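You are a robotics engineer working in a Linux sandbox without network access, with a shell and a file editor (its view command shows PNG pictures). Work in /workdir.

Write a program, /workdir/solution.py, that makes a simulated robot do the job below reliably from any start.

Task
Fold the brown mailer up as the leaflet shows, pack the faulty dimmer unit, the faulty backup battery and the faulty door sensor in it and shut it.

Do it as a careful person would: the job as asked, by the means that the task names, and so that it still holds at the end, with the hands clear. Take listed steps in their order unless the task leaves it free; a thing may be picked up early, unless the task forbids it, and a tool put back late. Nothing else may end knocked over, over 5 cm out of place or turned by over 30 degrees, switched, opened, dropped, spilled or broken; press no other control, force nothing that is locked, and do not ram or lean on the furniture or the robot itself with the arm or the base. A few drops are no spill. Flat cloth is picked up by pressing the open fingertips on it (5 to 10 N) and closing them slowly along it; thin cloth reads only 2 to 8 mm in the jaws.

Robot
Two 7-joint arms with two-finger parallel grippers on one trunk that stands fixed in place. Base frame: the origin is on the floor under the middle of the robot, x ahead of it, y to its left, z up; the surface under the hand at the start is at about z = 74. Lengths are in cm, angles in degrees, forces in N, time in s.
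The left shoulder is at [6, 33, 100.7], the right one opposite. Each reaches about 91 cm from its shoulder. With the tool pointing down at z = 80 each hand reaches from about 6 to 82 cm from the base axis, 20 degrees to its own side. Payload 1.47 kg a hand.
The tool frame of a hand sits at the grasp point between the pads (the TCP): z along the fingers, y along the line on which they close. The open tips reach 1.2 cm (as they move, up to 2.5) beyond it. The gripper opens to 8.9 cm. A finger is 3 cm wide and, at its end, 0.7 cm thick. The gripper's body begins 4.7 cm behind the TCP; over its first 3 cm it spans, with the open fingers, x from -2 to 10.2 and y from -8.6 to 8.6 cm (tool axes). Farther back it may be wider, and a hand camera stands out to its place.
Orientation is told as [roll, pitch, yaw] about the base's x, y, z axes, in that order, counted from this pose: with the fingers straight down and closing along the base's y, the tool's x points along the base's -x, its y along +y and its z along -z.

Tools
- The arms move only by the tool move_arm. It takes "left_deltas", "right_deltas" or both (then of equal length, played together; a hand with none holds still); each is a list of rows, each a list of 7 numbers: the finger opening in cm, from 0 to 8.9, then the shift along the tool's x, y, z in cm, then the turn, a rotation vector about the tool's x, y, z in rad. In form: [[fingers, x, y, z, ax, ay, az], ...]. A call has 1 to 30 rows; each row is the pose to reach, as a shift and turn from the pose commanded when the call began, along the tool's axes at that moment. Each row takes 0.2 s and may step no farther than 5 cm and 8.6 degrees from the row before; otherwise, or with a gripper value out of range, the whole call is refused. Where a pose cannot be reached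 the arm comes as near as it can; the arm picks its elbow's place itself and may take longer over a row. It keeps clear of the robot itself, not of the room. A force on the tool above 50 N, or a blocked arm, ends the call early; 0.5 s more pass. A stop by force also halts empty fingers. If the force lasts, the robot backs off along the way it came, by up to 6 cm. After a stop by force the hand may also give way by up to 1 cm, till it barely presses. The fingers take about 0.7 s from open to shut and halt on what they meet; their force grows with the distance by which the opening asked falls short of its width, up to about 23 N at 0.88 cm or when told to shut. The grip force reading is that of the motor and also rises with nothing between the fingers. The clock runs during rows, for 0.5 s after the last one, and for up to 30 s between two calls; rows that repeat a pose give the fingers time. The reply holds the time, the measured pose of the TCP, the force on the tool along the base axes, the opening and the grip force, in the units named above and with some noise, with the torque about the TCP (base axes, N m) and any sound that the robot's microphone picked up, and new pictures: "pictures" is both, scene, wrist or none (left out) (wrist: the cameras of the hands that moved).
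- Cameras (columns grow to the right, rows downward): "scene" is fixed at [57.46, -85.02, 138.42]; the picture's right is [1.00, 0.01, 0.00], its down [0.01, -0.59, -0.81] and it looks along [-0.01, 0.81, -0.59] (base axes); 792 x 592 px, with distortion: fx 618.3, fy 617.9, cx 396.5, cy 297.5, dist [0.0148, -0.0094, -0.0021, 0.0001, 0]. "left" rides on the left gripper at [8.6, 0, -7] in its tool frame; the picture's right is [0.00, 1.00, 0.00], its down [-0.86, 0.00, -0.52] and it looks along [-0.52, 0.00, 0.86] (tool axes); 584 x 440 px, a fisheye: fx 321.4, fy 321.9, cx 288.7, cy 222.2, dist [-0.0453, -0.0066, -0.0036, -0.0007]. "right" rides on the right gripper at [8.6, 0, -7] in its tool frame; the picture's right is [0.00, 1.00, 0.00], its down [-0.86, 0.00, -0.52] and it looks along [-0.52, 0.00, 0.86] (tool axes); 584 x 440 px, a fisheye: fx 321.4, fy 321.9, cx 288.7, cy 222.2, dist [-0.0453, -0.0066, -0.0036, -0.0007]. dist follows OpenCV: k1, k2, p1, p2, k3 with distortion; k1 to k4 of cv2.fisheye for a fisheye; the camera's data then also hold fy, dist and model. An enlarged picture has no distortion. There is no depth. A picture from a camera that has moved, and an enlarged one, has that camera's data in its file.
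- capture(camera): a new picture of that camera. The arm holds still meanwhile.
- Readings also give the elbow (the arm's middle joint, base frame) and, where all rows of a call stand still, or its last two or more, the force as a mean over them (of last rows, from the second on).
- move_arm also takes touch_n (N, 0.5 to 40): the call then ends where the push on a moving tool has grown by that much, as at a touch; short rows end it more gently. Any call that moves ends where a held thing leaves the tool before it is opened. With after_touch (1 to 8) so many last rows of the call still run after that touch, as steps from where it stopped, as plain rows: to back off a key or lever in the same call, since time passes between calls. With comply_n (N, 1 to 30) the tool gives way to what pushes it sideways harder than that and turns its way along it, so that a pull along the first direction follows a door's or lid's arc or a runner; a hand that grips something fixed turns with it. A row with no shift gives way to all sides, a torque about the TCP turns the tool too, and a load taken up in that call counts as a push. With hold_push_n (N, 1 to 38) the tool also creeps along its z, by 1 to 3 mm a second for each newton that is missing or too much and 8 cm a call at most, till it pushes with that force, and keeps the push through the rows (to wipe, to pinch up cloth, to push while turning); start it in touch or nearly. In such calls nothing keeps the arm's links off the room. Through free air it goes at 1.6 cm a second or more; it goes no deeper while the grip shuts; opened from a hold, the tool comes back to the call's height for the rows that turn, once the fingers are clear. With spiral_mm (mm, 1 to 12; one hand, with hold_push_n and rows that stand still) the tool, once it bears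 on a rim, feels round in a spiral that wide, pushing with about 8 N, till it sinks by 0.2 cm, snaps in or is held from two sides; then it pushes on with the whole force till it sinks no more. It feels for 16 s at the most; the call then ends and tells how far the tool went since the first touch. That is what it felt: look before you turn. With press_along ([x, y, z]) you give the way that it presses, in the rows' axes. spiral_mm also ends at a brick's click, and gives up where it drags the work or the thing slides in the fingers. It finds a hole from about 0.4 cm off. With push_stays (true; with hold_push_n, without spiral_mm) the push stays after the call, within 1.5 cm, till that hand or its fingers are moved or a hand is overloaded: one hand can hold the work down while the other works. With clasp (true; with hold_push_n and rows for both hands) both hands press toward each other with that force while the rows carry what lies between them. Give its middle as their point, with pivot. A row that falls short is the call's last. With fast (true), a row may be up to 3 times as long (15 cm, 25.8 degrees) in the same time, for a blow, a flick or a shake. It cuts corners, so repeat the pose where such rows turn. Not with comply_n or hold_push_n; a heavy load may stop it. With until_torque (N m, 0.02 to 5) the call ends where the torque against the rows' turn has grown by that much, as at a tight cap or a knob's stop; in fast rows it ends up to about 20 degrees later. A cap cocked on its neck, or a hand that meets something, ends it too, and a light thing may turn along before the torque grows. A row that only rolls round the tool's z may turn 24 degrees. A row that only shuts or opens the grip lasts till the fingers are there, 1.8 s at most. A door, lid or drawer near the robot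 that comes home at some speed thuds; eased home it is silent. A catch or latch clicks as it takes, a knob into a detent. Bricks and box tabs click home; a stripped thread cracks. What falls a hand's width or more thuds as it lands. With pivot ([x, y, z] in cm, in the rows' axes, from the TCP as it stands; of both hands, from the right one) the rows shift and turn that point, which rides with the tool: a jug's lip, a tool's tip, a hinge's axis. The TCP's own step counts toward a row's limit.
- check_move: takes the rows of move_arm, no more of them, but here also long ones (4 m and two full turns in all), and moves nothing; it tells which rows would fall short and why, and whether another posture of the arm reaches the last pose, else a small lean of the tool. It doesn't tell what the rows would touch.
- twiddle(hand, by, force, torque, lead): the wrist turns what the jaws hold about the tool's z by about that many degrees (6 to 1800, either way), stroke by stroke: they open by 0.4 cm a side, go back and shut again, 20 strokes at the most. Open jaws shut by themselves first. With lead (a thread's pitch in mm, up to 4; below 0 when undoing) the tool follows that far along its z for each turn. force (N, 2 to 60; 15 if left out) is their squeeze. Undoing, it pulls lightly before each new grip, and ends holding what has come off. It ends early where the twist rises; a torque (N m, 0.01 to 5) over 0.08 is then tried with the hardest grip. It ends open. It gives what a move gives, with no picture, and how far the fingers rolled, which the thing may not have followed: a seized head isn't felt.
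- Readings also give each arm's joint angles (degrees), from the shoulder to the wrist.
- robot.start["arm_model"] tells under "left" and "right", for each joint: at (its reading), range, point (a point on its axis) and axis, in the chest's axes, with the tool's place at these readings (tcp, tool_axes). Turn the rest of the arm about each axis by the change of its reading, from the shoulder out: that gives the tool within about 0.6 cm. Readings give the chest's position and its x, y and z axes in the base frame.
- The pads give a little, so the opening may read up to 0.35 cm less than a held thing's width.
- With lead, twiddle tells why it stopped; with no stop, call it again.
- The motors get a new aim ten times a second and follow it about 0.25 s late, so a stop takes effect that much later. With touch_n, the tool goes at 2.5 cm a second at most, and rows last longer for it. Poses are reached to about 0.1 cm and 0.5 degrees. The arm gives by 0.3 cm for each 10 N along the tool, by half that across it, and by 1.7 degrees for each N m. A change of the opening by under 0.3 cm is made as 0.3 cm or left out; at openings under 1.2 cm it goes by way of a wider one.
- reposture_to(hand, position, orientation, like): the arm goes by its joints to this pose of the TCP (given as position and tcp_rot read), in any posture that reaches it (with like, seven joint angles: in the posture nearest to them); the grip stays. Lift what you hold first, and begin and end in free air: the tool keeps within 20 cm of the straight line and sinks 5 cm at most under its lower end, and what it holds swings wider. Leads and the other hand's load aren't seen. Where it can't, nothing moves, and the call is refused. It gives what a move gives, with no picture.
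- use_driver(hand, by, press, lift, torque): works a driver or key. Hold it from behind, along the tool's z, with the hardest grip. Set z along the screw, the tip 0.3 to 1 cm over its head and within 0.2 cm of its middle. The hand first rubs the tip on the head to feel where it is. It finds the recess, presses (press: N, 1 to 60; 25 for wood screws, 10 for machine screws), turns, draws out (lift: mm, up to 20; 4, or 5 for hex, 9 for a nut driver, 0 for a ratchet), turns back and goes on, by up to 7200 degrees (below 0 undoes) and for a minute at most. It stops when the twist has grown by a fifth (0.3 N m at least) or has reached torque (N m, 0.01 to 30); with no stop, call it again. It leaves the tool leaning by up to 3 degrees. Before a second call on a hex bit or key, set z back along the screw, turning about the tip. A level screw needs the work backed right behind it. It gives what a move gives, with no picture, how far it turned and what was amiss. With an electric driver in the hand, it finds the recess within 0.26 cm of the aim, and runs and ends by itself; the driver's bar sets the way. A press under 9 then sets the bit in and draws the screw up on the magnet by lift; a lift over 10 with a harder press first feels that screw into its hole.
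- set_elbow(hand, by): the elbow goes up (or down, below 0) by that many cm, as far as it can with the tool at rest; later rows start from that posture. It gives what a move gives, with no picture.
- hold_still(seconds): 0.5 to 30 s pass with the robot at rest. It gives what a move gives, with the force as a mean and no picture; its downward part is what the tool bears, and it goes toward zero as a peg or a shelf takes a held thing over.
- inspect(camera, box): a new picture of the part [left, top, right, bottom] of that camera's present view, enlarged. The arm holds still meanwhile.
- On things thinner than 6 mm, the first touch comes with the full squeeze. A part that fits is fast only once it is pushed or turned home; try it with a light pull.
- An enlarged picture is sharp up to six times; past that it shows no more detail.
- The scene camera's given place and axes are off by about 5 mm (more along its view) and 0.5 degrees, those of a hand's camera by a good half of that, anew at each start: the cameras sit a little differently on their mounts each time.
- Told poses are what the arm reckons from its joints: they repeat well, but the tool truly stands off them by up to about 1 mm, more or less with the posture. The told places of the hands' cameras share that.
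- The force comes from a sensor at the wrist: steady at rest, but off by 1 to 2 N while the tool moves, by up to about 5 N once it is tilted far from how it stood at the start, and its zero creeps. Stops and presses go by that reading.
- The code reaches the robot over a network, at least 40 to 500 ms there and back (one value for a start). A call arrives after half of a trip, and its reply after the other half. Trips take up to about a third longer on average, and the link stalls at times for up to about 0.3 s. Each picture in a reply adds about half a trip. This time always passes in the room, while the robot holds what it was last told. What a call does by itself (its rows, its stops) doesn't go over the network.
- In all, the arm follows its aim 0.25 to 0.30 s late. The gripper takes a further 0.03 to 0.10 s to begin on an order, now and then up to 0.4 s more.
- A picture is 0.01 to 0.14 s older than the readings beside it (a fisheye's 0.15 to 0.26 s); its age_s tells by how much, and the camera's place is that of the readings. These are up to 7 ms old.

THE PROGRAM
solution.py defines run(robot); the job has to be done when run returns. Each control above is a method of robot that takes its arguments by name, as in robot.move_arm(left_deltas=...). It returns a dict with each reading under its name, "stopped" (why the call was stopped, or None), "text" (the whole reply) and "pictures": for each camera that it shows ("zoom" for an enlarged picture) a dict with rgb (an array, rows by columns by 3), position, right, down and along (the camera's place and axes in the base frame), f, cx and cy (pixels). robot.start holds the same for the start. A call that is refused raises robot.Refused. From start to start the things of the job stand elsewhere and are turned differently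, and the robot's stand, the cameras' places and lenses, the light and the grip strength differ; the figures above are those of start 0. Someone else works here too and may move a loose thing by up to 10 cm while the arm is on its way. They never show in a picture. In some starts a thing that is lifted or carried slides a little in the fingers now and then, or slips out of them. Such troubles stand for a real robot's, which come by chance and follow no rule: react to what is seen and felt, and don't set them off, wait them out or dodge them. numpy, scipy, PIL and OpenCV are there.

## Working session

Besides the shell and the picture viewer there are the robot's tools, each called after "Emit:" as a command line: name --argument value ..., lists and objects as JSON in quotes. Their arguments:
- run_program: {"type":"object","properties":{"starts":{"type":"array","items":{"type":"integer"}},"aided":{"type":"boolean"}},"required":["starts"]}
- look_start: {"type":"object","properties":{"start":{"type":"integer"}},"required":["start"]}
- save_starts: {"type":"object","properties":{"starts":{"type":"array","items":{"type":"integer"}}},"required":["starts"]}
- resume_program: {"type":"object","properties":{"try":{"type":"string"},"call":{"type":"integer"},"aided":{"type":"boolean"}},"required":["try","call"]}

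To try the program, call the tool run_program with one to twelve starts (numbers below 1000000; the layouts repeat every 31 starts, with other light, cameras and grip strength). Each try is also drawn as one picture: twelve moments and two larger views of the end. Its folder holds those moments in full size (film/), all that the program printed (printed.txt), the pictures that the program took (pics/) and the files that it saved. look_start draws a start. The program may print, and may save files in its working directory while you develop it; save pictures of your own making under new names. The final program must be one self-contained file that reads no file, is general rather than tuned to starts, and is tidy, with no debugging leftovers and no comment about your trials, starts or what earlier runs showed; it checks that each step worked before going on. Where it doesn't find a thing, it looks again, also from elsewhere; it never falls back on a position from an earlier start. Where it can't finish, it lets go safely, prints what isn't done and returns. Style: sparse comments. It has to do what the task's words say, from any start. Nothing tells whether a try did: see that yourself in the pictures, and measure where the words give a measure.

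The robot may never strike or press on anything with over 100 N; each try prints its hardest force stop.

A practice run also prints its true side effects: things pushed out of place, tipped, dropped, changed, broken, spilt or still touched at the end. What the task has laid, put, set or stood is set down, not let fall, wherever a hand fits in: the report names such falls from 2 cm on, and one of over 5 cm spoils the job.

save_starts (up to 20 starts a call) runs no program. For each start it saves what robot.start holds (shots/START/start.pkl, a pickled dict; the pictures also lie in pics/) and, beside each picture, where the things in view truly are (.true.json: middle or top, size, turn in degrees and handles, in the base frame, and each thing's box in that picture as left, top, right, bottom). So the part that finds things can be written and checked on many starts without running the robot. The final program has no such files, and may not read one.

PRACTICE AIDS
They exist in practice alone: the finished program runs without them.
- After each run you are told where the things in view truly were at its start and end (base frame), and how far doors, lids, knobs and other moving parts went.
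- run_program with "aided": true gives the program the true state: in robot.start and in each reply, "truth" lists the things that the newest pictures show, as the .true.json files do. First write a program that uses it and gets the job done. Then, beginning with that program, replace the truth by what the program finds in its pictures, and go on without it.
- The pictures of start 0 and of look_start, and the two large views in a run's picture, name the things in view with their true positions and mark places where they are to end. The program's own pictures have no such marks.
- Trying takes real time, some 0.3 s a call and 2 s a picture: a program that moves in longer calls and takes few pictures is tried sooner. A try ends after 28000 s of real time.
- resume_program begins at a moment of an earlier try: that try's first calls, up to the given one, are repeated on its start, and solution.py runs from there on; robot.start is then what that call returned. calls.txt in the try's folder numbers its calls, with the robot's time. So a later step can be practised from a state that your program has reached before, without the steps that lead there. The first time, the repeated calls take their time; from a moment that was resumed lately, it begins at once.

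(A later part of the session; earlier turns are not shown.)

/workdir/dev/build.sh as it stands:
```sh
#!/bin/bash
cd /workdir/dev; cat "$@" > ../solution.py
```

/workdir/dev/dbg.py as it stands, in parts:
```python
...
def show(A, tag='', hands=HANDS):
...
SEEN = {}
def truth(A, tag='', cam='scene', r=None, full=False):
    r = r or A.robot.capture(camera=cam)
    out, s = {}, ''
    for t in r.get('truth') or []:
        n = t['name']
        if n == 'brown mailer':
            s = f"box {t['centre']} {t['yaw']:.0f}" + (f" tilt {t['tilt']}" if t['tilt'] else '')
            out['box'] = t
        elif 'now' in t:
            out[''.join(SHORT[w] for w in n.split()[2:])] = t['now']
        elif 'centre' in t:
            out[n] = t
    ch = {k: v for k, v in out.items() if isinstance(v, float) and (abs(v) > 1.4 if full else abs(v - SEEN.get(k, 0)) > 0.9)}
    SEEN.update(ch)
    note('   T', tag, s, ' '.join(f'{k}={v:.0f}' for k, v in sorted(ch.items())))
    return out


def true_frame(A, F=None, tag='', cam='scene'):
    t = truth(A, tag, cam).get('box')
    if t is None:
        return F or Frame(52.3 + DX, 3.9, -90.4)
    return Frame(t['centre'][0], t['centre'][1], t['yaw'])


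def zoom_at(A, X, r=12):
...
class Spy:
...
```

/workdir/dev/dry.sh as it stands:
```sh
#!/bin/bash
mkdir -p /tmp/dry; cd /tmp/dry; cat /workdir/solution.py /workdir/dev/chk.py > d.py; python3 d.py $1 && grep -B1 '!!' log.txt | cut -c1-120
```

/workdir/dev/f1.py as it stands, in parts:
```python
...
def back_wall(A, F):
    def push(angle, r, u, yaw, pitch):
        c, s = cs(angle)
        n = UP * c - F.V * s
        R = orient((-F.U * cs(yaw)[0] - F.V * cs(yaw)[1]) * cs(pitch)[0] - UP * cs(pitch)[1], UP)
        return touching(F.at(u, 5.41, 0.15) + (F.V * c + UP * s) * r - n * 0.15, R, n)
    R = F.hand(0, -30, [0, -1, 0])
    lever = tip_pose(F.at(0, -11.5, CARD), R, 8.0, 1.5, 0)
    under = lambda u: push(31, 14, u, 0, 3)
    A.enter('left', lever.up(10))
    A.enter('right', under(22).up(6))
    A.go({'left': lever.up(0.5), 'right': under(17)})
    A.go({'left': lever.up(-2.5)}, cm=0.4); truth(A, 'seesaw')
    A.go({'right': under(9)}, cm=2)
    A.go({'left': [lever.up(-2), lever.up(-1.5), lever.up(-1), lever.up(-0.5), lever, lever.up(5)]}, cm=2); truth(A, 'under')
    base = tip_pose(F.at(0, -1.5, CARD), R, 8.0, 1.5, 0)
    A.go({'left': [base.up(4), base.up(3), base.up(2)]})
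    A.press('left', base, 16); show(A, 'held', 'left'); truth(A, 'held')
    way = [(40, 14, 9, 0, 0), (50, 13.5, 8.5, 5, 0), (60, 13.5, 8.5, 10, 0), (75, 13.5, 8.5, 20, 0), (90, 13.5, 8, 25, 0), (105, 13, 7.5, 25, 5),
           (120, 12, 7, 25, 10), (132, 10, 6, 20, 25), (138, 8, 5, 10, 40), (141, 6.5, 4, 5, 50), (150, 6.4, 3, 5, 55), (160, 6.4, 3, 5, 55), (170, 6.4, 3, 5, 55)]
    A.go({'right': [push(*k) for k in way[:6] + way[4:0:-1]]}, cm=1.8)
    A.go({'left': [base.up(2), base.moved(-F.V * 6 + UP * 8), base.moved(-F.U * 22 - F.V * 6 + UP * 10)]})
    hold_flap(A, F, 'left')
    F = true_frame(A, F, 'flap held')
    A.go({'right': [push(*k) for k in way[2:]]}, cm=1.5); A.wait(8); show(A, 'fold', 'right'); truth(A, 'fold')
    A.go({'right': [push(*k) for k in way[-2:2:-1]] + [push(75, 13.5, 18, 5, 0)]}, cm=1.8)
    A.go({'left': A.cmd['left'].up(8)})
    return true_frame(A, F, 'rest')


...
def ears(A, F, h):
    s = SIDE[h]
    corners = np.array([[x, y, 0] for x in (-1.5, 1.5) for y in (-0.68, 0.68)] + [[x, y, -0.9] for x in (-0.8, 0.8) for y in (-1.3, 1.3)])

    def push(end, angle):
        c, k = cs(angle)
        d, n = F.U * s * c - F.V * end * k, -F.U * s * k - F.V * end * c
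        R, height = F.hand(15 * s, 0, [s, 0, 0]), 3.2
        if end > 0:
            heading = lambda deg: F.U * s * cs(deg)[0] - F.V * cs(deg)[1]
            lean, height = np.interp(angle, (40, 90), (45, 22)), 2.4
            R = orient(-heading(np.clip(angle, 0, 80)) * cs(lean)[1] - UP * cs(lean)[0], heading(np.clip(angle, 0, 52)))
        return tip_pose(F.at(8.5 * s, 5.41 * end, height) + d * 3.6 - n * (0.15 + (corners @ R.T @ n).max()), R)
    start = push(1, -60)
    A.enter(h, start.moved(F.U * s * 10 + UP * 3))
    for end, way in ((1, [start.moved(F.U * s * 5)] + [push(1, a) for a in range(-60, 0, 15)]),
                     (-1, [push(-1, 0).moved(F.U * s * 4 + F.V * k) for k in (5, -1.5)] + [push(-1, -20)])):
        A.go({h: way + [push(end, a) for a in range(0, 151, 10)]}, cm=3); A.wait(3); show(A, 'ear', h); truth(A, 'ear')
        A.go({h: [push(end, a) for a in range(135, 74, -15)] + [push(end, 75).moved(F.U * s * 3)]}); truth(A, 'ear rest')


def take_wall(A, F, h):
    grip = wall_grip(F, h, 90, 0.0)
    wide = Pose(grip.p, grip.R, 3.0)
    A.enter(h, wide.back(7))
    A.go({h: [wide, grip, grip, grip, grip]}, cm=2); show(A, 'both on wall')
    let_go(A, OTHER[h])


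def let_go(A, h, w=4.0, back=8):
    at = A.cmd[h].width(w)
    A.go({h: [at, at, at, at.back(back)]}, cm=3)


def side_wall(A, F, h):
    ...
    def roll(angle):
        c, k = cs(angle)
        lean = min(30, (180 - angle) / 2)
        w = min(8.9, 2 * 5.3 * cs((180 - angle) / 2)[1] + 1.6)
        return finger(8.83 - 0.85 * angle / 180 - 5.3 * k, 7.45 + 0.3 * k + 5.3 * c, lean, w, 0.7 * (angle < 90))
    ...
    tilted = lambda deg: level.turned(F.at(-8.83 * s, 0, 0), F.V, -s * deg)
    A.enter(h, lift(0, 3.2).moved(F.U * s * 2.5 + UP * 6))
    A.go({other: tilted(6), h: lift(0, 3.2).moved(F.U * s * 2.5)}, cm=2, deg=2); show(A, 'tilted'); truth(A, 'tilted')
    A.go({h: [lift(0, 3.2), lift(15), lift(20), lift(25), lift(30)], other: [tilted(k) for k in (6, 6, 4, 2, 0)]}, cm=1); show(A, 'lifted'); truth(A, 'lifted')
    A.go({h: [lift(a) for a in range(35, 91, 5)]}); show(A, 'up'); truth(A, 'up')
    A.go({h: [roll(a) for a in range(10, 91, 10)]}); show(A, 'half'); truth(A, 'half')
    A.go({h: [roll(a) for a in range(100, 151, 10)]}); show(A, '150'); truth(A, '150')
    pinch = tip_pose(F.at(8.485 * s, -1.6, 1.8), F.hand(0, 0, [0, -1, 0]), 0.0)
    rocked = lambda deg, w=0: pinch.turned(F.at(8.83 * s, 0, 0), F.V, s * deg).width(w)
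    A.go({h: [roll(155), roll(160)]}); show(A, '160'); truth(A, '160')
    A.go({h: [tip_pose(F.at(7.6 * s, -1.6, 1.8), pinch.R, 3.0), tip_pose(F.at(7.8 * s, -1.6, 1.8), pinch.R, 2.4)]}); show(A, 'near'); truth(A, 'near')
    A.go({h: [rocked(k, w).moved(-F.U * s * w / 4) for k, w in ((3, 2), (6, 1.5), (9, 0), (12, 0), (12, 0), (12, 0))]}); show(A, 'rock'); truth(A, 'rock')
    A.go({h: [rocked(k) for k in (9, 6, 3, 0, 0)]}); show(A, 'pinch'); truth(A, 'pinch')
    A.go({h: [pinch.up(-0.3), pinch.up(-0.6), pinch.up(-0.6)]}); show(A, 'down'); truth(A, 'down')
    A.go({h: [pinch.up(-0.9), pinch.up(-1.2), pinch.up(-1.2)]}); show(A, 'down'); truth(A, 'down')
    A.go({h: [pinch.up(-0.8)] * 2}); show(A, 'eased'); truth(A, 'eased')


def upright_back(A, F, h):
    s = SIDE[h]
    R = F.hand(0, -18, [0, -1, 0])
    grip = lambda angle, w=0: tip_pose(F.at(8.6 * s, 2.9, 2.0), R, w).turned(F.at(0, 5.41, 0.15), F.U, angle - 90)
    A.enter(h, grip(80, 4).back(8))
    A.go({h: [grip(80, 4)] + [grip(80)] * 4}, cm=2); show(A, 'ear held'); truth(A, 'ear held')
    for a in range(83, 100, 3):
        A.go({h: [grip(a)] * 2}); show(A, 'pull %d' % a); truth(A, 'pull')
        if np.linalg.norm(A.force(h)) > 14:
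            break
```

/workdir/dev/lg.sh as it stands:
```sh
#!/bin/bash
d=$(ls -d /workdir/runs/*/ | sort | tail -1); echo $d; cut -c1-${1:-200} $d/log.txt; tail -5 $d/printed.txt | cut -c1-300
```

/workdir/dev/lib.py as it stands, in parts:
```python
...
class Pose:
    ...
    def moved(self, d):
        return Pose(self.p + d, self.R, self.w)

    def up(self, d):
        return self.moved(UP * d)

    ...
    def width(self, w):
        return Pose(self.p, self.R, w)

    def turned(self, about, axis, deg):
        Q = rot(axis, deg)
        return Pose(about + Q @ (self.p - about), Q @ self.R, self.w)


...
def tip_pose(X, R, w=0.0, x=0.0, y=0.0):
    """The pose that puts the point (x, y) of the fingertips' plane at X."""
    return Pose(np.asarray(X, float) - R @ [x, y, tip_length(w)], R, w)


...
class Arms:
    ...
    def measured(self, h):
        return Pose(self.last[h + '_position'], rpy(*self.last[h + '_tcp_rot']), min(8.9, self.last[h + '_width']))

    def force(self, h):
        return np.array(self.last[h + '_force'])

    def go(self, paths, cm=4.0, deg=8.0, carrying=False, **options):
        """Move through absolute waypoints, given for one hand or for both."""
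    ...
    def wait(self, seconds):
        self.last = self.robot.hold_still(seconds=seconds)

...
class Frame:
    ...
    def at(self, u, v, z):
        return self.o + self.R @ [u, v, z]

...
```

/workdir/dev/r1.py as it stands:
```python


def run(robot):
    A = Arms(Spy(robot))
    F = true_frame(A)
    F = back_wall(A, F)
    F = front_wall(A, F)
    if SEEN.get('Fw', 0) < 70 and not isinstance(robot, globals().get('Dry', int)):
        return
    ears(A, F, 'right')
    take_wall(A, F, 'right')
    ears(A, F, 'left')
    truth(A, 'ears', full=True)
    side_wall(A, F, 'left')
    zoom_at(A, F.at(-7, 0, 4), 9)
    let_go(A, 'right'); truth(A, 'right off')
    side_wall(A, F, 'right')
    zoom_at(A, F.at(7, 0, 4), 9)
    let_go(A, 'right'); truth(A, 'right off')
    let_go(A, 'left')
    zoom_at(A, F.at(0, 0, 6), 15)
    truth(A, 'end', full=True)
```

View /workdir/v/m.png

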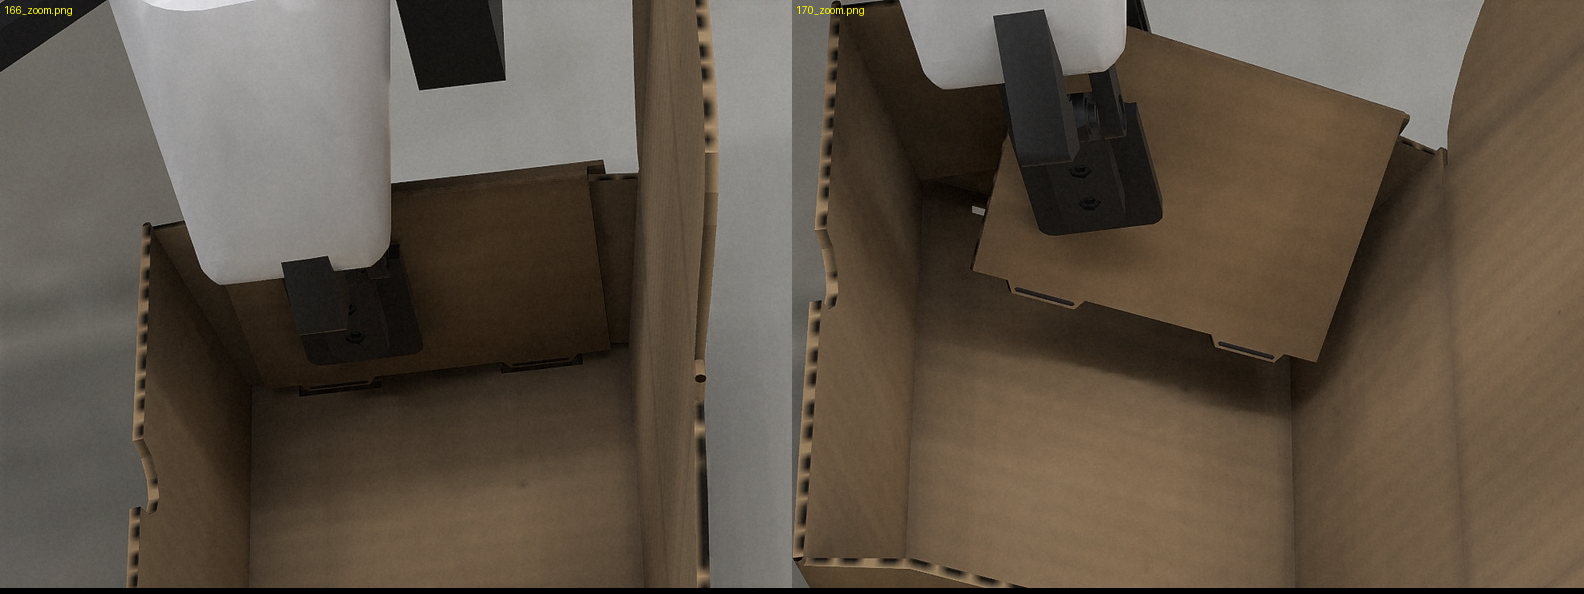

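```bash
cd /workdir && P=runs/019_start261/pics; python3 - <<'E'
from PIL import Image
P='/workdir/runs/019_start261/pics/'
W=Image.new('RGB',(1500,660))
for i,n in enumerate((141,153,157)):
    W.paste(Image.open(P+f'{n}_scene.png').crop((110,90,360,420)).resize((500,660),Image.LANCZOS),(500*i,0))
W.save('/workdir/v/a.png')
E
```

```text
(no output)
```

View /workdir/v/a.png

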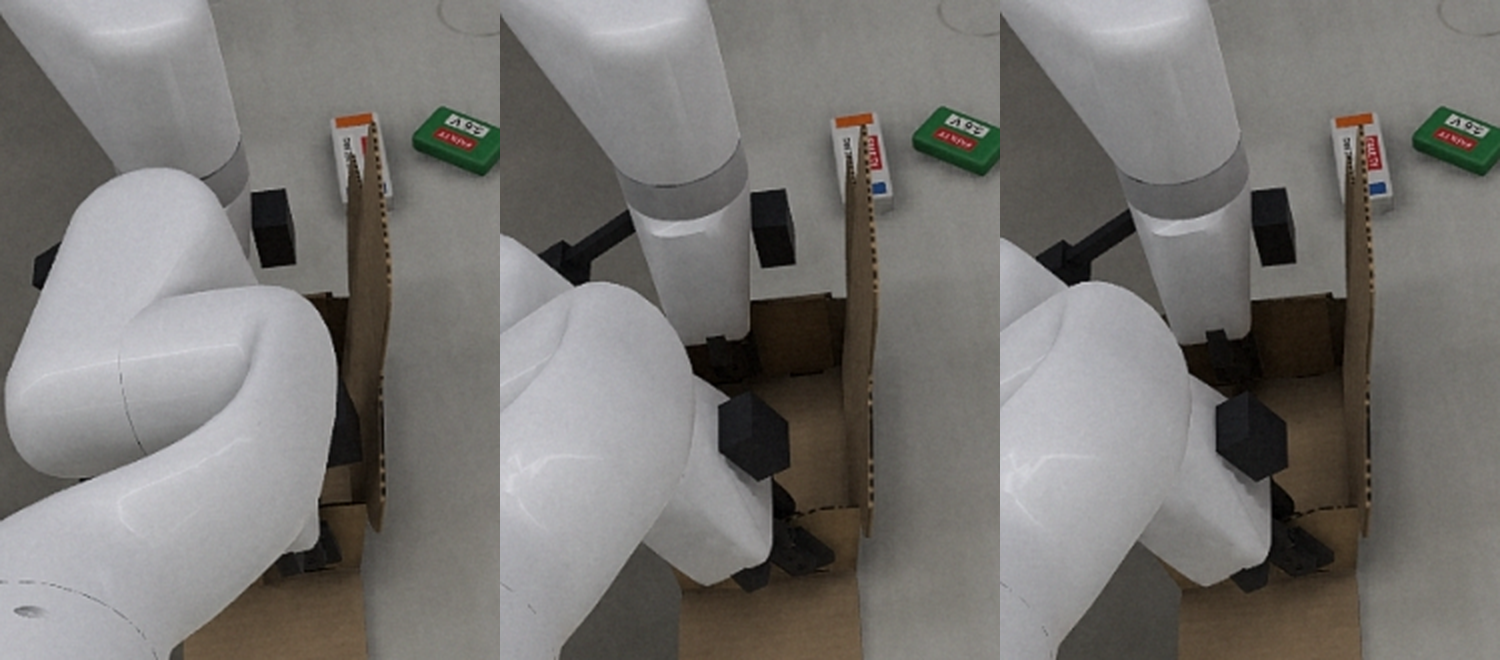

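```bash
cd /workdir
python3 - <<'E'
s=open('dev/f1.py').read()
s=s[:s.index("\n\ndef upright_back")]
s=s.replace(", (150, 6.4, 3, 5, 55), (160, 6.4, 3, 5, 55), (170, 6.4, 3, 5, 55)]","]")
s=s.replace("""    A.go({'right': [push(*k) for k in way[2:]]}, cm=1.5); A.wait(8); show(A, 'fold', 'right'); truth(A, 'fold')
    A.go({'right': [push(*k) for k in way[-2:2:-1]]""","""    flat = push(*way[-1]).up(-2.6)
    A.go({'right': [push(*k) for k in way[2:]] + [flat.up(k) for k in (2, 1.5, 1, 0.5, 0)]}, cm=1.5); show(A, 'fold', 'right'); truth(A, 'fold')
    for _ in range(3):
        short = A.measured('right').p[2] - flat.p[2]
        if short > 0.1 and A.force('right')[2] < 32:
            A.go({'right': [A.cmd['right'].up(-min(short, 0.5))] * 3}); show(A, 'fold', 'right'); truth(A, 'fold')
    A.wait(8); show(A, 'fold', 'right'); truth(A, 'fold')
    A.go({'right': [push(*k) for k in way[:2:-1]]""")
s=s.replace("start = push(1, -60)","start = push(1, -75)").replace("range(-60, 0, 15)","range(-75, 0, 15)")
s=s.replace("[push(end, a) for a in range(0, 151, 10)]","[push(end, a) for a in range(0, 161, 10)]")
a=s.index("    rocked = lambda")
s=s[:a]+'''    rocked = lambda deg, w=0: pinch.turned(F.at(8.485 * s, 0, 1.8), F.V, s * deg).width(w)
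    A.go({h: [roll(155), roll(160)]}); show(A, '160'); truth(A, '160')
    A.go({h: [tip_pose(F.at(7.6 * s, -1.6, 1.8), pinch.R, 3.0), tip_pose(F.at(7.8 * s, -1.6, 1.8), pinch.R, 2.4)]}); show(A, 'near'); truth(A, 'near')
    A.go({h: [pinch.moved(-F.U * s * 0.3)] * 4}); show(A, 'shut'); truth(A, 'shut')
    A.go({h: [rocked(k) for k in (2, 4, 6, 8, 8)]}); show(A, 'rock'); truth(A, 'rock')
    A.go({h: [rocked(k) for k in (6, 3, 0, 0)]}); show(A, 'pinch'); truth(A, 'pinch')
    A.go({h: [pinch.up(-0.3), pinch.up(-0.6), pinch.up(-0.6)]}); show(A, 'down'); truth(A, 'down')
    A.go({h: [pinch.up(-0.3)] * 2}); show(A, 'eased'); truth(A, 'eased')
'''
open('dev/f1.py','w').write(s)
s=open('dev/dbg.py').read()
s=s.replace("""    SEEN.update(ch)
""","""    SEEN.update(ch)
    if 'Bw' not in out:
        s += ' (Bw?)'
""")
open('dev/dbg.py','w').write(s)
E
dev/build.sh lib.py dbg.py f1.py r1.py; dev/dry.sh
```

```text
(no output)
```

Emit:
run_program --starts '[261]' --aided true

```text
start 261: the program ran to its end; ended at 257 s after 157 calls; force stops 0; side effects: none; picture: runs/020_start261/film.png
truly, at the start (base frame, cm): brown mailer middle [52.3, 3.9, 74.1], turned -90.0 degrees; faulty dimmer unit middle [59.7, 32.6, 74.9], turned -98.0 degrees; brown mailer inside top [52.7, 3.9, 74.3], turned -90.0 degrees; faulty backup battery middle [68.5, 33.3, 74.8], turned 136.0 degrees; faulty door sensor middle [63.1, -23.9, 74.8], turned -87.0 degrees; brown mailer left inner wall middle [52.4, 24.3, 74.1], turned to 0.0 degrees (shut 90.0, open 0.0); brown mailer left wall top middle [52.4, 20.4, 74.1], turned to 0.0 degrees (shut 90.0, open 0.0); brown mailer right front ear middle [43.3, -6.9, 74.1], turned to -0.0 degrees (shut 90.0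, open 0.0); brown mailer right inner wall middle [52.2, -16.5, 74.1], turned to 0.0 degrees (shut 90.0, open 0.0); brown mailer right wall top middle [52.2, -12.6, 74.1], turned to 0.0 degrees (shut 90.0, open 0.0); brown mailer left outer wall middle [52.4, 16.4, 74.1], turned to -0.0 degrees (shut 90.0, open 0.0); brown mailer left back ear middle [61.3, 14.7, 74.1], turned to 0.0 degrees (shut 90.0, open 0.0); brown mailer right outer wall middle [52.2, -8.6, 74.1], turned to -0.0 degrees (shut 90.0, open 0.0); brown mailer left lid wing middle [70.3, 14.2, 74.1], turned to 0.0 degrees (shut 90.0, open 0.0); brown mailer left front ear middle [43.5, 14.8, 74.1], turned to -0.0 degrees (shut 90.0, open 0.0); brown mailer front wall middle [43.3, 3.9, 74.1], turned to -0.0 degrees (shut 90.0, open 0.0)
truly, at the end (base frame, cm): brown mailer middle [50.6, 5.3, 74.1], turned -92.0 degrees; faulty dimmer unit middle [60.6, 32.6, 74.9], turned -89.0 degrees; brown mailer inside top [51.0, 5.3, 74.3], turned -92.0 degrees; faulty backup battery middle [68.5, 33.3, 74.8], turned 136.0 degrees; faulty door sensor middle [63.1, -23.9, 74.8], turned -87.0 degrees; brown mailer left wall top middle [51.0, 13.8, 81.5], turned to 80.1 degrees (shut 90.0, open 0.0); brown mailer right lid wing middle [56.0, -5.3, 86.6], turned to 0.4 degrees (shut 90.0, open 0.0); brown mailer left lid wing middle [56.9, 15.5, 86.6], turned to -0.7 degrees (shut 90.0, open 0.0); brown mailer left inner wall middle [50.9, 13.4, 78.0], turned to 99.3 degrees (shut 90.0, open 0.0); brown mailer left outer wall middle [51.0, 14.2, 77.8], turned to 89.7 degrees (shut 90.0, open 0.0); brown mailer right front ear middle [47.2, -3.0, 77.7], turned to 90.5 degrees (shut 90.0, open 0.0); brown mailer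 left front ear middle [47.9, 13.9, 77.7], turned to 89.5 degrees (shut 90.0, open 0.0); brown mailer left back ear middle [54.1, 13.7, 77.7], turned to 89.5 degrees (shut 90.0, open 0.0); brown mailer right back ear middle [53.7, -4.6, 77.7], turned to 57.9 degrees (shut 90.0, open 0.0); brown mailer lid middle [56.4, 5.1, 86.7], turned to 0.0 degrees (shut 90.0, open 0.0); brown mailer front wall middle [45.1, 5.5, 77.8], turned to 88.4 degrees (shut 90.0, open 0.0)
truly, parts that move: brown mailer left inner wall turns from 90 (shut) to 0 (open) degrees: 0 at the start, 0 to 110.5 on the way, 99.3 at the end; brown mailer left wall top turns from 90 (shut) to 0 (open) degrees: 0 at the start, -0.8 to 91.5 on the way, 80.1 at the end; brown mailer right front ear turns from 90 (shut) to 0 (open) degrees: -0 at the start, -1.4 to 161.8 on the way, 90.5 at the end; brown mailer right inner wall turns from 90 (shut) to 0 (open) degrees: 0 at the start, 0 to 14 on the way, 14 at the end; brown mailer right wall top turns from 90 (shut) to 0 (open) degrees: 0 at the start, 0 to 28.8 on the way, 28.8 at the end; brown mailer left outer wall turns from 90 (shut) to 0 (open) degrees: -0 at the start, -0.2 to 90.3 on the way, 89.7 at the end; brown mailer left back ear turns from 90 (shut) to 0 (open) degrees: 0 at the start, -73.8 to 155.3 on the way, 89.5 at the end; brown mailer right outer wall turns from 90 (shut) to 0 (open) degrees: -0 at the start, -0.1 to 9.2 on the way, 0 at the end
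```

```bash
cd /workdir && dev/lg.sh 150
```

```text
/workdir/runs/020_start261/
   T  box [52.3, 3.9, 74.1] -90 (Bw?) 
   T seesaw box [51.3, 3.9, 77.4] -90 tilt 27 Fw=-4
   T under box [51.7, 3.9, 76.3] -91 tilt 15 Fw=-1 LFe=2 RlidW=2
[18] held t=30.1 | L e0.7 1d F1,2,14 w8.29
   T held box [52.0, 3.9, 74.1] -90 Bw=26 Fw=1 RlidW=8 lid=7
     # 21 move_arm stopped in row 3 (left hand): the held thing left the tool; the commanded pose is now the measured one
[29] flap held t=51.7 | L e0.8 1d F-4,0,17 w8.41
   T flap held box [50.8, 4.9, 74.2] -93 Bw=43 RlidW=2 lid=1
[31] fold t=57.9 | R e1.6 1d F3,0,19 w0.00
   T fold box [50.8, 4.9, 74.1] -93 Bw=142 LBe=-9 RBe=-9
[33] fold t=59.2 | R e1.7 1d F2,-0,21 w0.00
   T fold box [50.8, 4.9, 74.1] -93 Bw=145 LBe=-18 RBe=-18
[35] fold t=60.6 | R e2.0 2d F2,-1,24 w0.00
   T fold box [50.8, 4.9, 74.1] -93 Bw=148 LBe=-24 RBe=-24
[37] fold t=61.9 | R e2.2 2d F1,-1,28 w0.00
   T fold box [50.8, 4.9, 74.1] -93 Bw=150 LBe=-30 RBe=-30
[39] fold t=70.6 | R e1.4 1d F2,1,17 w0.00
   T fold box [50.8, 4.9, 74.1] -93 Bw=161 LBe=-74 RBe=-74
     # 42 move_arm stopped in row 2 (left hand): the held thing left the tool; the commanded pose is now the measured one
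   T rest box [50.7, 4.9, 74.1] -93 (Bw?) LBe=-39 RBe=-39
   T in box [50.8, 5.4, 74.1] -92 (Bw?) 
[52] base held t=94.1 | R e1.1 1d F-7,-3,21 w0.00
   T held box [50.9, 5.5, 74.1] -92 Bw=94
[57] swept t=105.0 | L F-3,-1,1 w4.00 | R e1.3 1d F-0,0,17 w0.00
   T swept box [51.4, 5.5, 74.1] -94 Fw=84 RlidW=0
[59] pinched t=107.0 | L e0.3 1d w0.41 | R e1.3 1d F1,0,17 w0.00
   T pinched box [51.3, 5.6, 74.1] -94 Fw=87
[61] free t=108.5 | L w0.32
   T free box [51.1, 5.8, 74.2] -92 Bw=91 Fw=89
[67] ear t=126.0 | R e0.7 1d F-6,2,4 w0.00
   T ear box [52.0, 6.2, 74.3] -90 tilt 1 Bw=77 Fw=86 RBe=127 RFe=-1 lid=-0
   T ear rest box [51.2, 5.9, 74.2] -92 Fw=89 RBe=57 RFe=0
[72] ear t=138.3 | R w0.00
   T ear box [51.2, 5.9, 74.2] -92 LBe=-30 RFe=162
   T ear rest box [51.1, 5.8, 74.2] -92 RFe=92
[79] both on wall t=152.7 | L F-3,-1,2 w0.32 | R w0.32
[85] ear t=173.0 | L w0.00
   T ear box [50.8, 5.6, 74.2] -92 Bw=80 LBe=155 LFe=0
   T ear rest box [50.8, 5.7, 74.2] -92 (Bw?) LBe=89 LFe=-1
[90] ear t=185.3 | L w0.00
   T ear box [50.7, 5.7, 74.2] -92 Bw=83 LFe=156
   T ear rest box [50.8, 5.7, 74.2] -92 LFe=89
   T ears box [50.8, 5.7, 74.2] -92 Bw=83 Fw=90 LBe=89 LFe=89 RBe=57 RFe=92
[98] tilted t=198.1 | L w0.00 | R w0.29
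   T tilted box [50.7, 5.7, 75.1] -92 tilt 6 Row=6
[100] lifted t=200.8 | L w0.00 | R w0.29
   T lifted box [50.7, 5.8, 74.2] -92 Liw=9 Low=22 Lwt=10 Row=0
[102] up t=204.0 | L w8.87 | R w0.29
   T up box [50.8, 5.8, 74.2] -92 Liw=5 Low=88 Lwt=5
[104] half t=206.5 | L w8.87 | R w0.29
   T half box [50.8, 5.8, 74.2] -92 LBe=90 Liw=10 Low=90 Lwt=78
[106] 150 t=208.5 | L w4.44 | R w0.29
   T 150 box [50.7, 5.8, 74.2] -92 Bw=84 Liw=55 Low=89 Lwt=91
[108] 160 t=209.6 | L w3.45 | R w0.29
   T 160 box [50.8, 5.8, 74.2] -92 Liw=65
[110] near t=211.0 | L w2.52 | R e0.3 0d w0.29
   T near box [50.7, 5.7, 74.2] -92 Liw=73
[112] shut t=212.5 | L F-1,3,5 w2.03 | R w0.29
   T shut box [50.7, 5.8, 74.1] -92 Liw=90 Low=90 Lwt=79
[114] rock t=214.2 | L e0.2 2d F0,1,5 w1.25 | R e0.3 0d F-1,-1,4 w0.29
   T rock box [50.7, 5.8, 74.3] -92 tilt 1 Liw=110 Lwt=70
[116] pinch t=215.8 | L F-0,4,5 w0.93 | R e0.3 0d w0.29
   T pinch box [50.7, 5.7, 74.2] -92 Liw=102 Lwt=78
[118] down t=217.1 | L e0.7 1d F-4,7,16 w0.96 | R e0.3 0d w0.29
   T down box [50.7, 5.7, 74.2] -92 
[120] eased t=218.3 | L e0.5 1d F-2,6,12 w0.96 | R e0.3 0d F-1,-3,1 w0.29
   T eased box [50.7, 5.7, 74.2] -92 
   T right off box [50.8, 5.6, 74.1] -92 Fw=83 Lwt=79
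     # 126 reposture_to heard: click, click
[128] tilted t=231.3 | L e0.4 0d F1,1,8 w0.93 | R w0.00
   T tilted box [50.7, 5.5, 75.0] -92 tilt 5 Bw=87 Fw=86 Liw=100
[130] lifted t=234.0 | L e0.4 0d F0,2,8 w0.96 | R w0.00
   T lifted box [50.6, 5.4, 74.3] -93 tilt 1 Riw=14 Row=9 Rwt=20
[132] up t=237.2 | L e0.3 0d F1,0,7 w0.93 | R w8.87
   T up box [50.6, 5.4, 74.1] -92 
[134] half t=239.7 | L e0.3 0d F0,1,7 w0.93 | R w8.87
   T half box [50.6, 5.4, 74.1] -92 Row=0
[136] 150 t=241.7 | L e0.3 0d F0,0,7 w0.93 | R w4.35
   T 150 box [50.6, 5.4, 74.1] -92 Rwt=29
[138] 160 t=242.8 | L e0.3 0d F0,0,7 w0.93 | R w3.39
   T 160 box [50.6, 5.4, 74.1] -92 
[140] near t=244.2 | L e0.3 0d F-2,1,8 w0.93 | R w2.41
   T near box [50.6, 5.4, 74.1] -92 
[142] shut t=245.7 | L e0.3 0d F-1,3,9 w0.93 | R e0.3 0d F-1,-3,2 w0.32
   T shut box [50.7, 5.5, 74.1] -92 Fw=87 RFe=91
[144] rock t=247.4 | L e0.3 0d F-1,-0,8 w0.96 | R e0.1 2d F1,3,0 w0.67
   T rock box [50.7, 5.3, 74.1] -92 RFe=90
[146] pinch t=249.0 | L e0.3 0d F-1,0,7 w0.93 | R w0.32
   T pinch box [50.6, 5.3, 74.2] -92 RFe=90
[148] down t=250.3 | L e0.3 0d F-0,-0,7 w0.93 | R e0.4 0d F-2,-4,8 w0.32
   T down box [50.7, 5.3, 74.1] -92 Fw=88
[150] eased t=251.5 | L e0.3 0d F-1,0,7 w0.93 | R F0,-3,4 w0.32
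   T eased box [50.7, 5.3, 74.1] -92 
   T right off box [50.7, 5.3, 74.1] -92 
   T end box [50.6, 5.3, 74.1] -92 (Bw?) Fw=88 LBe=90 LFe=90 Liw=99 Low=90 Lwt=80 RBe=58 RFe=90
```

```bash
cd /workdir && cat > dev/crop.py <<'E'
import sys,glob
from PIL import Image, ImageDraw
d=sorted(glob.glob('/workdir/runs/*/'))[-1] if sys.argv[1]=='last' else glob.glob('/workdir/runs/'+sys.argv[1]+'*/')[0]
box=tuple(map(int,sys.argv[2].split(','))); ns=sys.argv[3:]
k=min(3,1560/len(ns)/(box[2]-box[0])); w,h=int((box[2]-box[0])*k),int((box[3]-box[1])*k)
W=Image.new('RGB',(w*len(ns),h))
import os
fs=sorted(glob.glob(d+'pics/*_scene.png'))
for i,n in enumerate(ns):
    f=[x for x in fs if int(os.path.basename(x)[:3])>=int(n)][0]
    im=Image.open(f).convert('RGB').crop(box).resize((w,h),Image.LANCZOS).point(lambda v:min(255,int(v*1.35)))
    ImageDraw.Draw(im).text((4,4),os.path.basename(f),fill=(255,255,0)); W.paste(im,(w*i,0))
W.save('/workdir/v/a.png')
E
python3 dev/crop.py last 130,130,380,450 62 68 70; ls runs/020_start261/pics | grep zoom
```

```text
143_zoom.json
143_zoom.png
173_zoom.json
173_zoom.png
177_zoom.json
177_zoom.png
```

View /workdir/v/a.png

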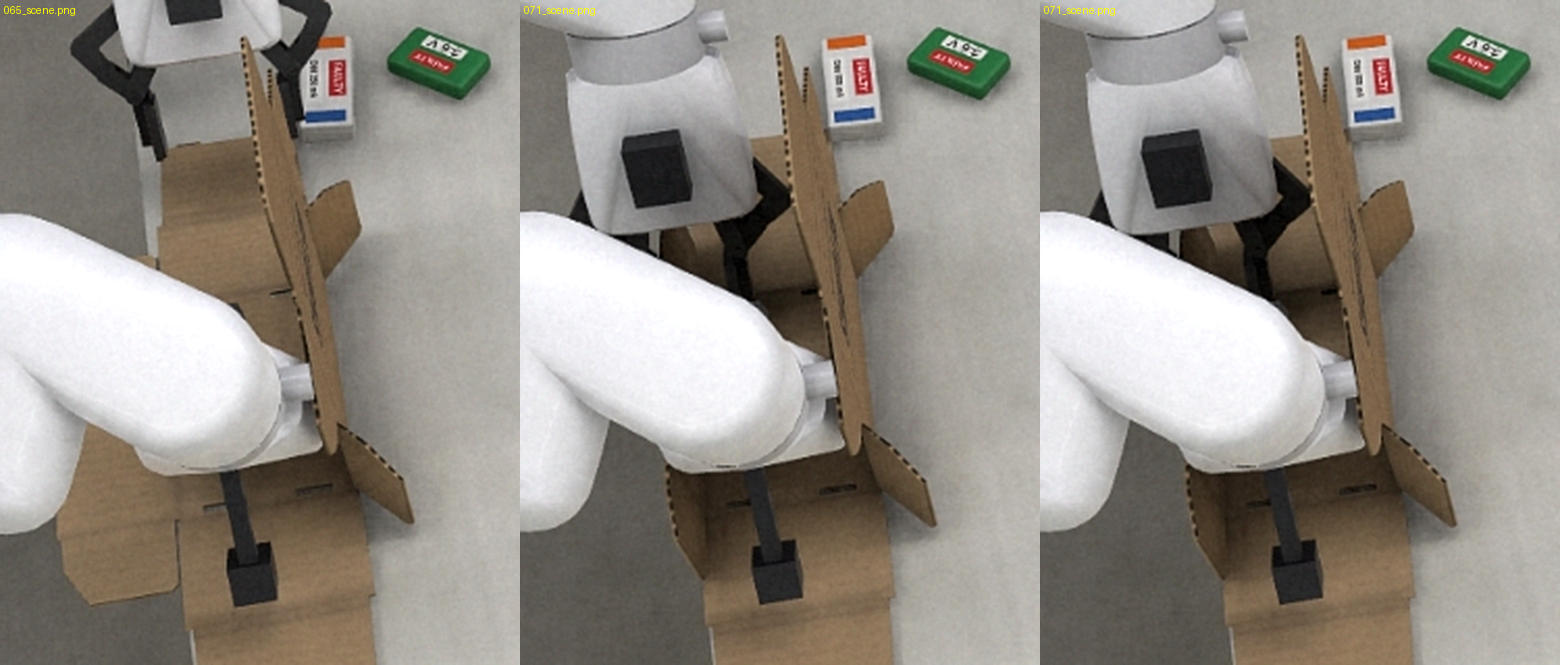

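```bash
cd /workdir && ls runs/020_start261/pics | grep scene.png | cut -c1-3 | tr '\n' ' '; python3 dev/crop.py last 130,130,380,450 75 77 84
```

```text
000 001 013 016 023 037 040 042 044 046 049 053 058 065 071 073 075 083 085 089 091 105 107 111 113 114 120 122 124 126 128 130 132 134 136 138 140 142 145 150 152 154 156 158 160 162 164 166 168 170 172 175 178 
```

View /workdir/v/a.png

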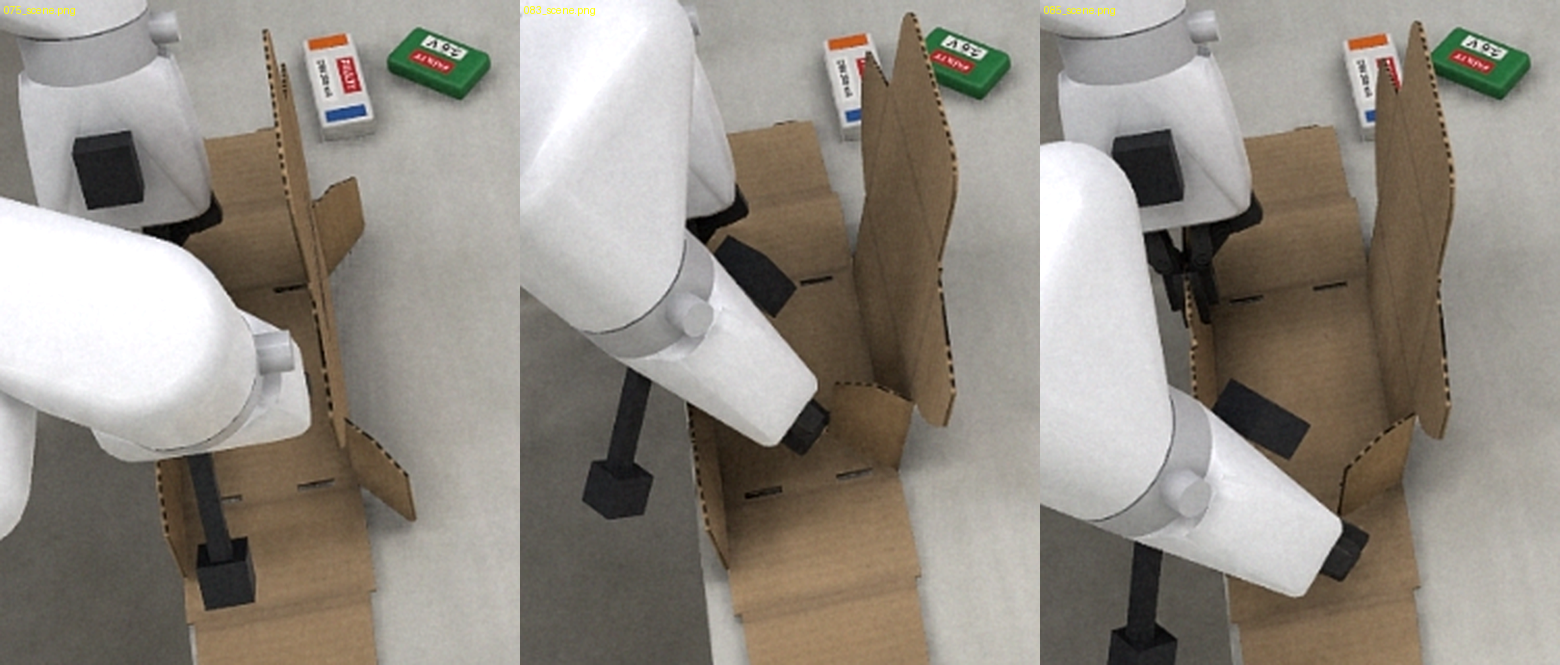

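```bash
cd /workdir
python3 - <<'E'
s=open('dev/f1.py').read()
s=s.replace("""        return tip_pose(F.at(8.5 * s, 5.41 * end, height) + d * 3.6 - n * (0.15 + (corners @ R.T @ n).max()), R)""",
"""        depth = corners @ R.T @ n
        along = np.average(corners @ R.T @ d, weights=np.exp(4 * depth))
        return tip_pose(F.at(8.5 * s, 5.41 * end, height) + d * (3.3 - along) - n * (0.15 + depth.max()), R)""")
a=s.index("    A.go({h: [rocked(k) for k in (6, 3, 0, 0)]})")
s=s[:a]+'''    A.go({h: [rocked(k) for k in (6, 3, 0, 0)]}); show(A, 'pinch'); truth(A, 'pinch')
    A.go({h: [rocked(k).up(-0.3) for k in (-2, -4, -6, -6)]}); show(A, 'inward'); truth(A, 'inward')
    A.go({h: [pinch.up(-0.3)] * 2}); show(A, 'eased'); truth(A, 'eased')
    A.wait(4); truth(A, 'waited')
'''
open('dev/f1.py','w').write(s)
E
cat > dev/r2.py <<'E'


def run(robot):
    A = Arms(Spy(robot))
    A.cmd['left'].w = A.cmd['right'].w = 0
    F = true_frame(A)
    ears(A, F, 'right')
    take_wall(A, F, 'right')
    ears(A, F, 'left')
    truth(A, 'ears', full=True)
    side_wall(A, F, 'left')
    let_go(A, 'right'); truth(A, 'right off')
    side_wall(A, F, 'right')
    let_go(A, 'right'); truth(A, 'right off')
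    let_go(A, 'left')
    zoom_at(A, F.at(0, 0, 6), 15)
    truth(A, 'end', full=True)
E
dev/build.sh lib.py dbg.py f1.py r1.py; dev/dry.sh; dev/build.sh lib.py dbg.py f1.py r2.py
```

```text
(no output)
```

Emit:
resume_program --try "020_start261" --call 61 --aided true

```text
start 261: the program ran to its end; ended at 272 s after 99 calls; force stops 0; side effects: none; picture: runs/021_start261/film.png
truly, at the start (base frame, cm): brown mailer middle [52.3, 3.9, 74.1], turned -90.0 degrees; faulty dimmer unit middle [59.7, 32.6, 74.9], turned -98.0 degrees; brown mailer inside top [52.7, 3.9, 74.3], turned -90.0 degrees; faulty backup battery middle [68.5, 33.3, 74.8], turned 136.0 degrees; faulty door sensor middle [63.1, -23.9, 74.8], turned -87.0 degrees; brown mailer left inner wall middle [52.4, 24.3, 74.1], turned to 0.0 degrees (shut 90.0, open 0.0); brown mailer left wall top middle [52.4, 20.4, 74.1], turned to 0.0 degrees (shut 90.0, open 0.0); brown mailer right front ear middle [43.3, -6.9, 74.1], turned to -0.0 degrees (shut 90.0, open 0.0); brown mailer right inner wall middle [52.2, -16.5, 74.1], turned to 0.0 degrees (shut 90.0, open 0.0); brown mailer right wall top middle [52.2, -12.6, 74.1], turned to 0.0 degrees (shut 90.0, open 0.0); brown mailer left outer wall middle [52.4, 16.4, 74.1], turned to -0.0 degrees (shut 90.0, open 0.0); brown mailer left back ear middle [61.3, 14.7, 74.1], turned to 0.0 degrees (shut 90.0, open 0.0); brown mailer right outer wall middle [52.2, -8.6, 74.1], turned to -0.0 degrees (shut 90.0, open 0.0); brown mailer left lid wing middle [70.3, 14.2, 74.1], turned to 0.0 degrees (shut 90.0, open 0.0); brown mailer left front ear middle [43.5, 14.8, 74.1], turned to -0.0 degrees (shut 90.0, open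 0.0); brown mailer front wall middle [43.3, 3.9, 74.1], turned to -0.0 degrees (shut 90.0, open 0.0)
truly, at the end (base frame, cm): brown mailer middle [51.3, 5.9, 74.1], turned -92.0 degrees; faulty dimmer unit middle [60.6, 32.6, 74.9], turned -89.0 degrees; brown mailer inside top [51.7, 5.9, 74.3], turned -92.0 degrees; faulty backup battery middle [68.5, 33.3, 74.8], turned 136.0 degrees; faulty door sensor middle [63.1, -23.9, 74.8], turned -87.0 degrees; brown mailer right wall top middle [51.0, -2.6, 81.5], turned to 79.4 degrees (shut 90.0, open 0.0); brown mailer left wall top middle [51.6, 14.4, 81.5], turned to 79.9 degrees (shut 90.0, open 0.0); brown mailer left lid wing middle [57.1, 16.0, 86.7], turned to 15.8 degrees (shut 90.0, open 0.0); brown mailer right inner wall middle [51.0, -2.2, 78.0], turned to 100.0 degrees (shut 90.0, open 0.0); brown mailer left inner wall middle [51.6, 14.0, 78.0], turned to 99.5 degrees (shut 90.0, open 0.0); brown mailer right lid wing middle [57.1, -4.7, 86.6], turned to 0.4 degrees (shut 90.0, open 0.0); brown mailer right outer wall middle [51.0, -2.9, 77.8], turned to 89.7 degrees (shut 90.0, open 0.0); brown mailer right front ear middle [48.0, -2.5, 77.7], turned to 89.5 degrees (shut 90.0, open 0.0); brown mailer left outer wall middle [51.6, 14.7, 77.8], turned to 89.7 degrees (shut 90.0, open 0.0); brown mailer left front ear middle [48.6, 14.5, 77.7], turned to 89.5 degrees (shut 90.0, open 0.0); brown mailer right back ear middle [54.2, -2.7, 77.8], turned to 89.5 degrees (shut 90.0, open 0.0)
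truly, parts that move: brown mailer left inner wall turns from 90 (shut) to 0 (open) degrees: 0 at the start, 0 to 110.4 on the way, 99.5 at the end; brown mailer left wall top turns from 90 (shut) to 0 (open) degrees: 0 at the start, -0.8 to 98.7 on the way, 79.9 at the end; brown mailer right front ear turns from 90 (shut) to 0 (open) degrees: -0 at the start, -0.9 to 155.2 on the way, 89.5 at the end; brown mailer right inner wall turns from 90 (shut) to 0 (open) degrees: 0 at the start, 0 to 111 on the way, 100 at the end; brown mailer right wall top turns from 90 (shut) to 0 (open) degrees: 0 at the start, 0 to 88.5 on the way, 79.4 at the end; brown mailer left outer wall turns from 90 (shut) to 0 (open) degrees: -0 at the start, -0.6 to 90.4 on the way, 89.7 at the end; brown mailer left back ear turns from 90 (shut) to 0 (open) degrees: 0 at the start, -73.8 to 0 on the way, -69.7 at the end; brown mailer right outer wall turns from 90 (shut) to 0 (open) degrees: -0 at the start, -0.1 to 90.3 on the way, 89.7 at the end
```

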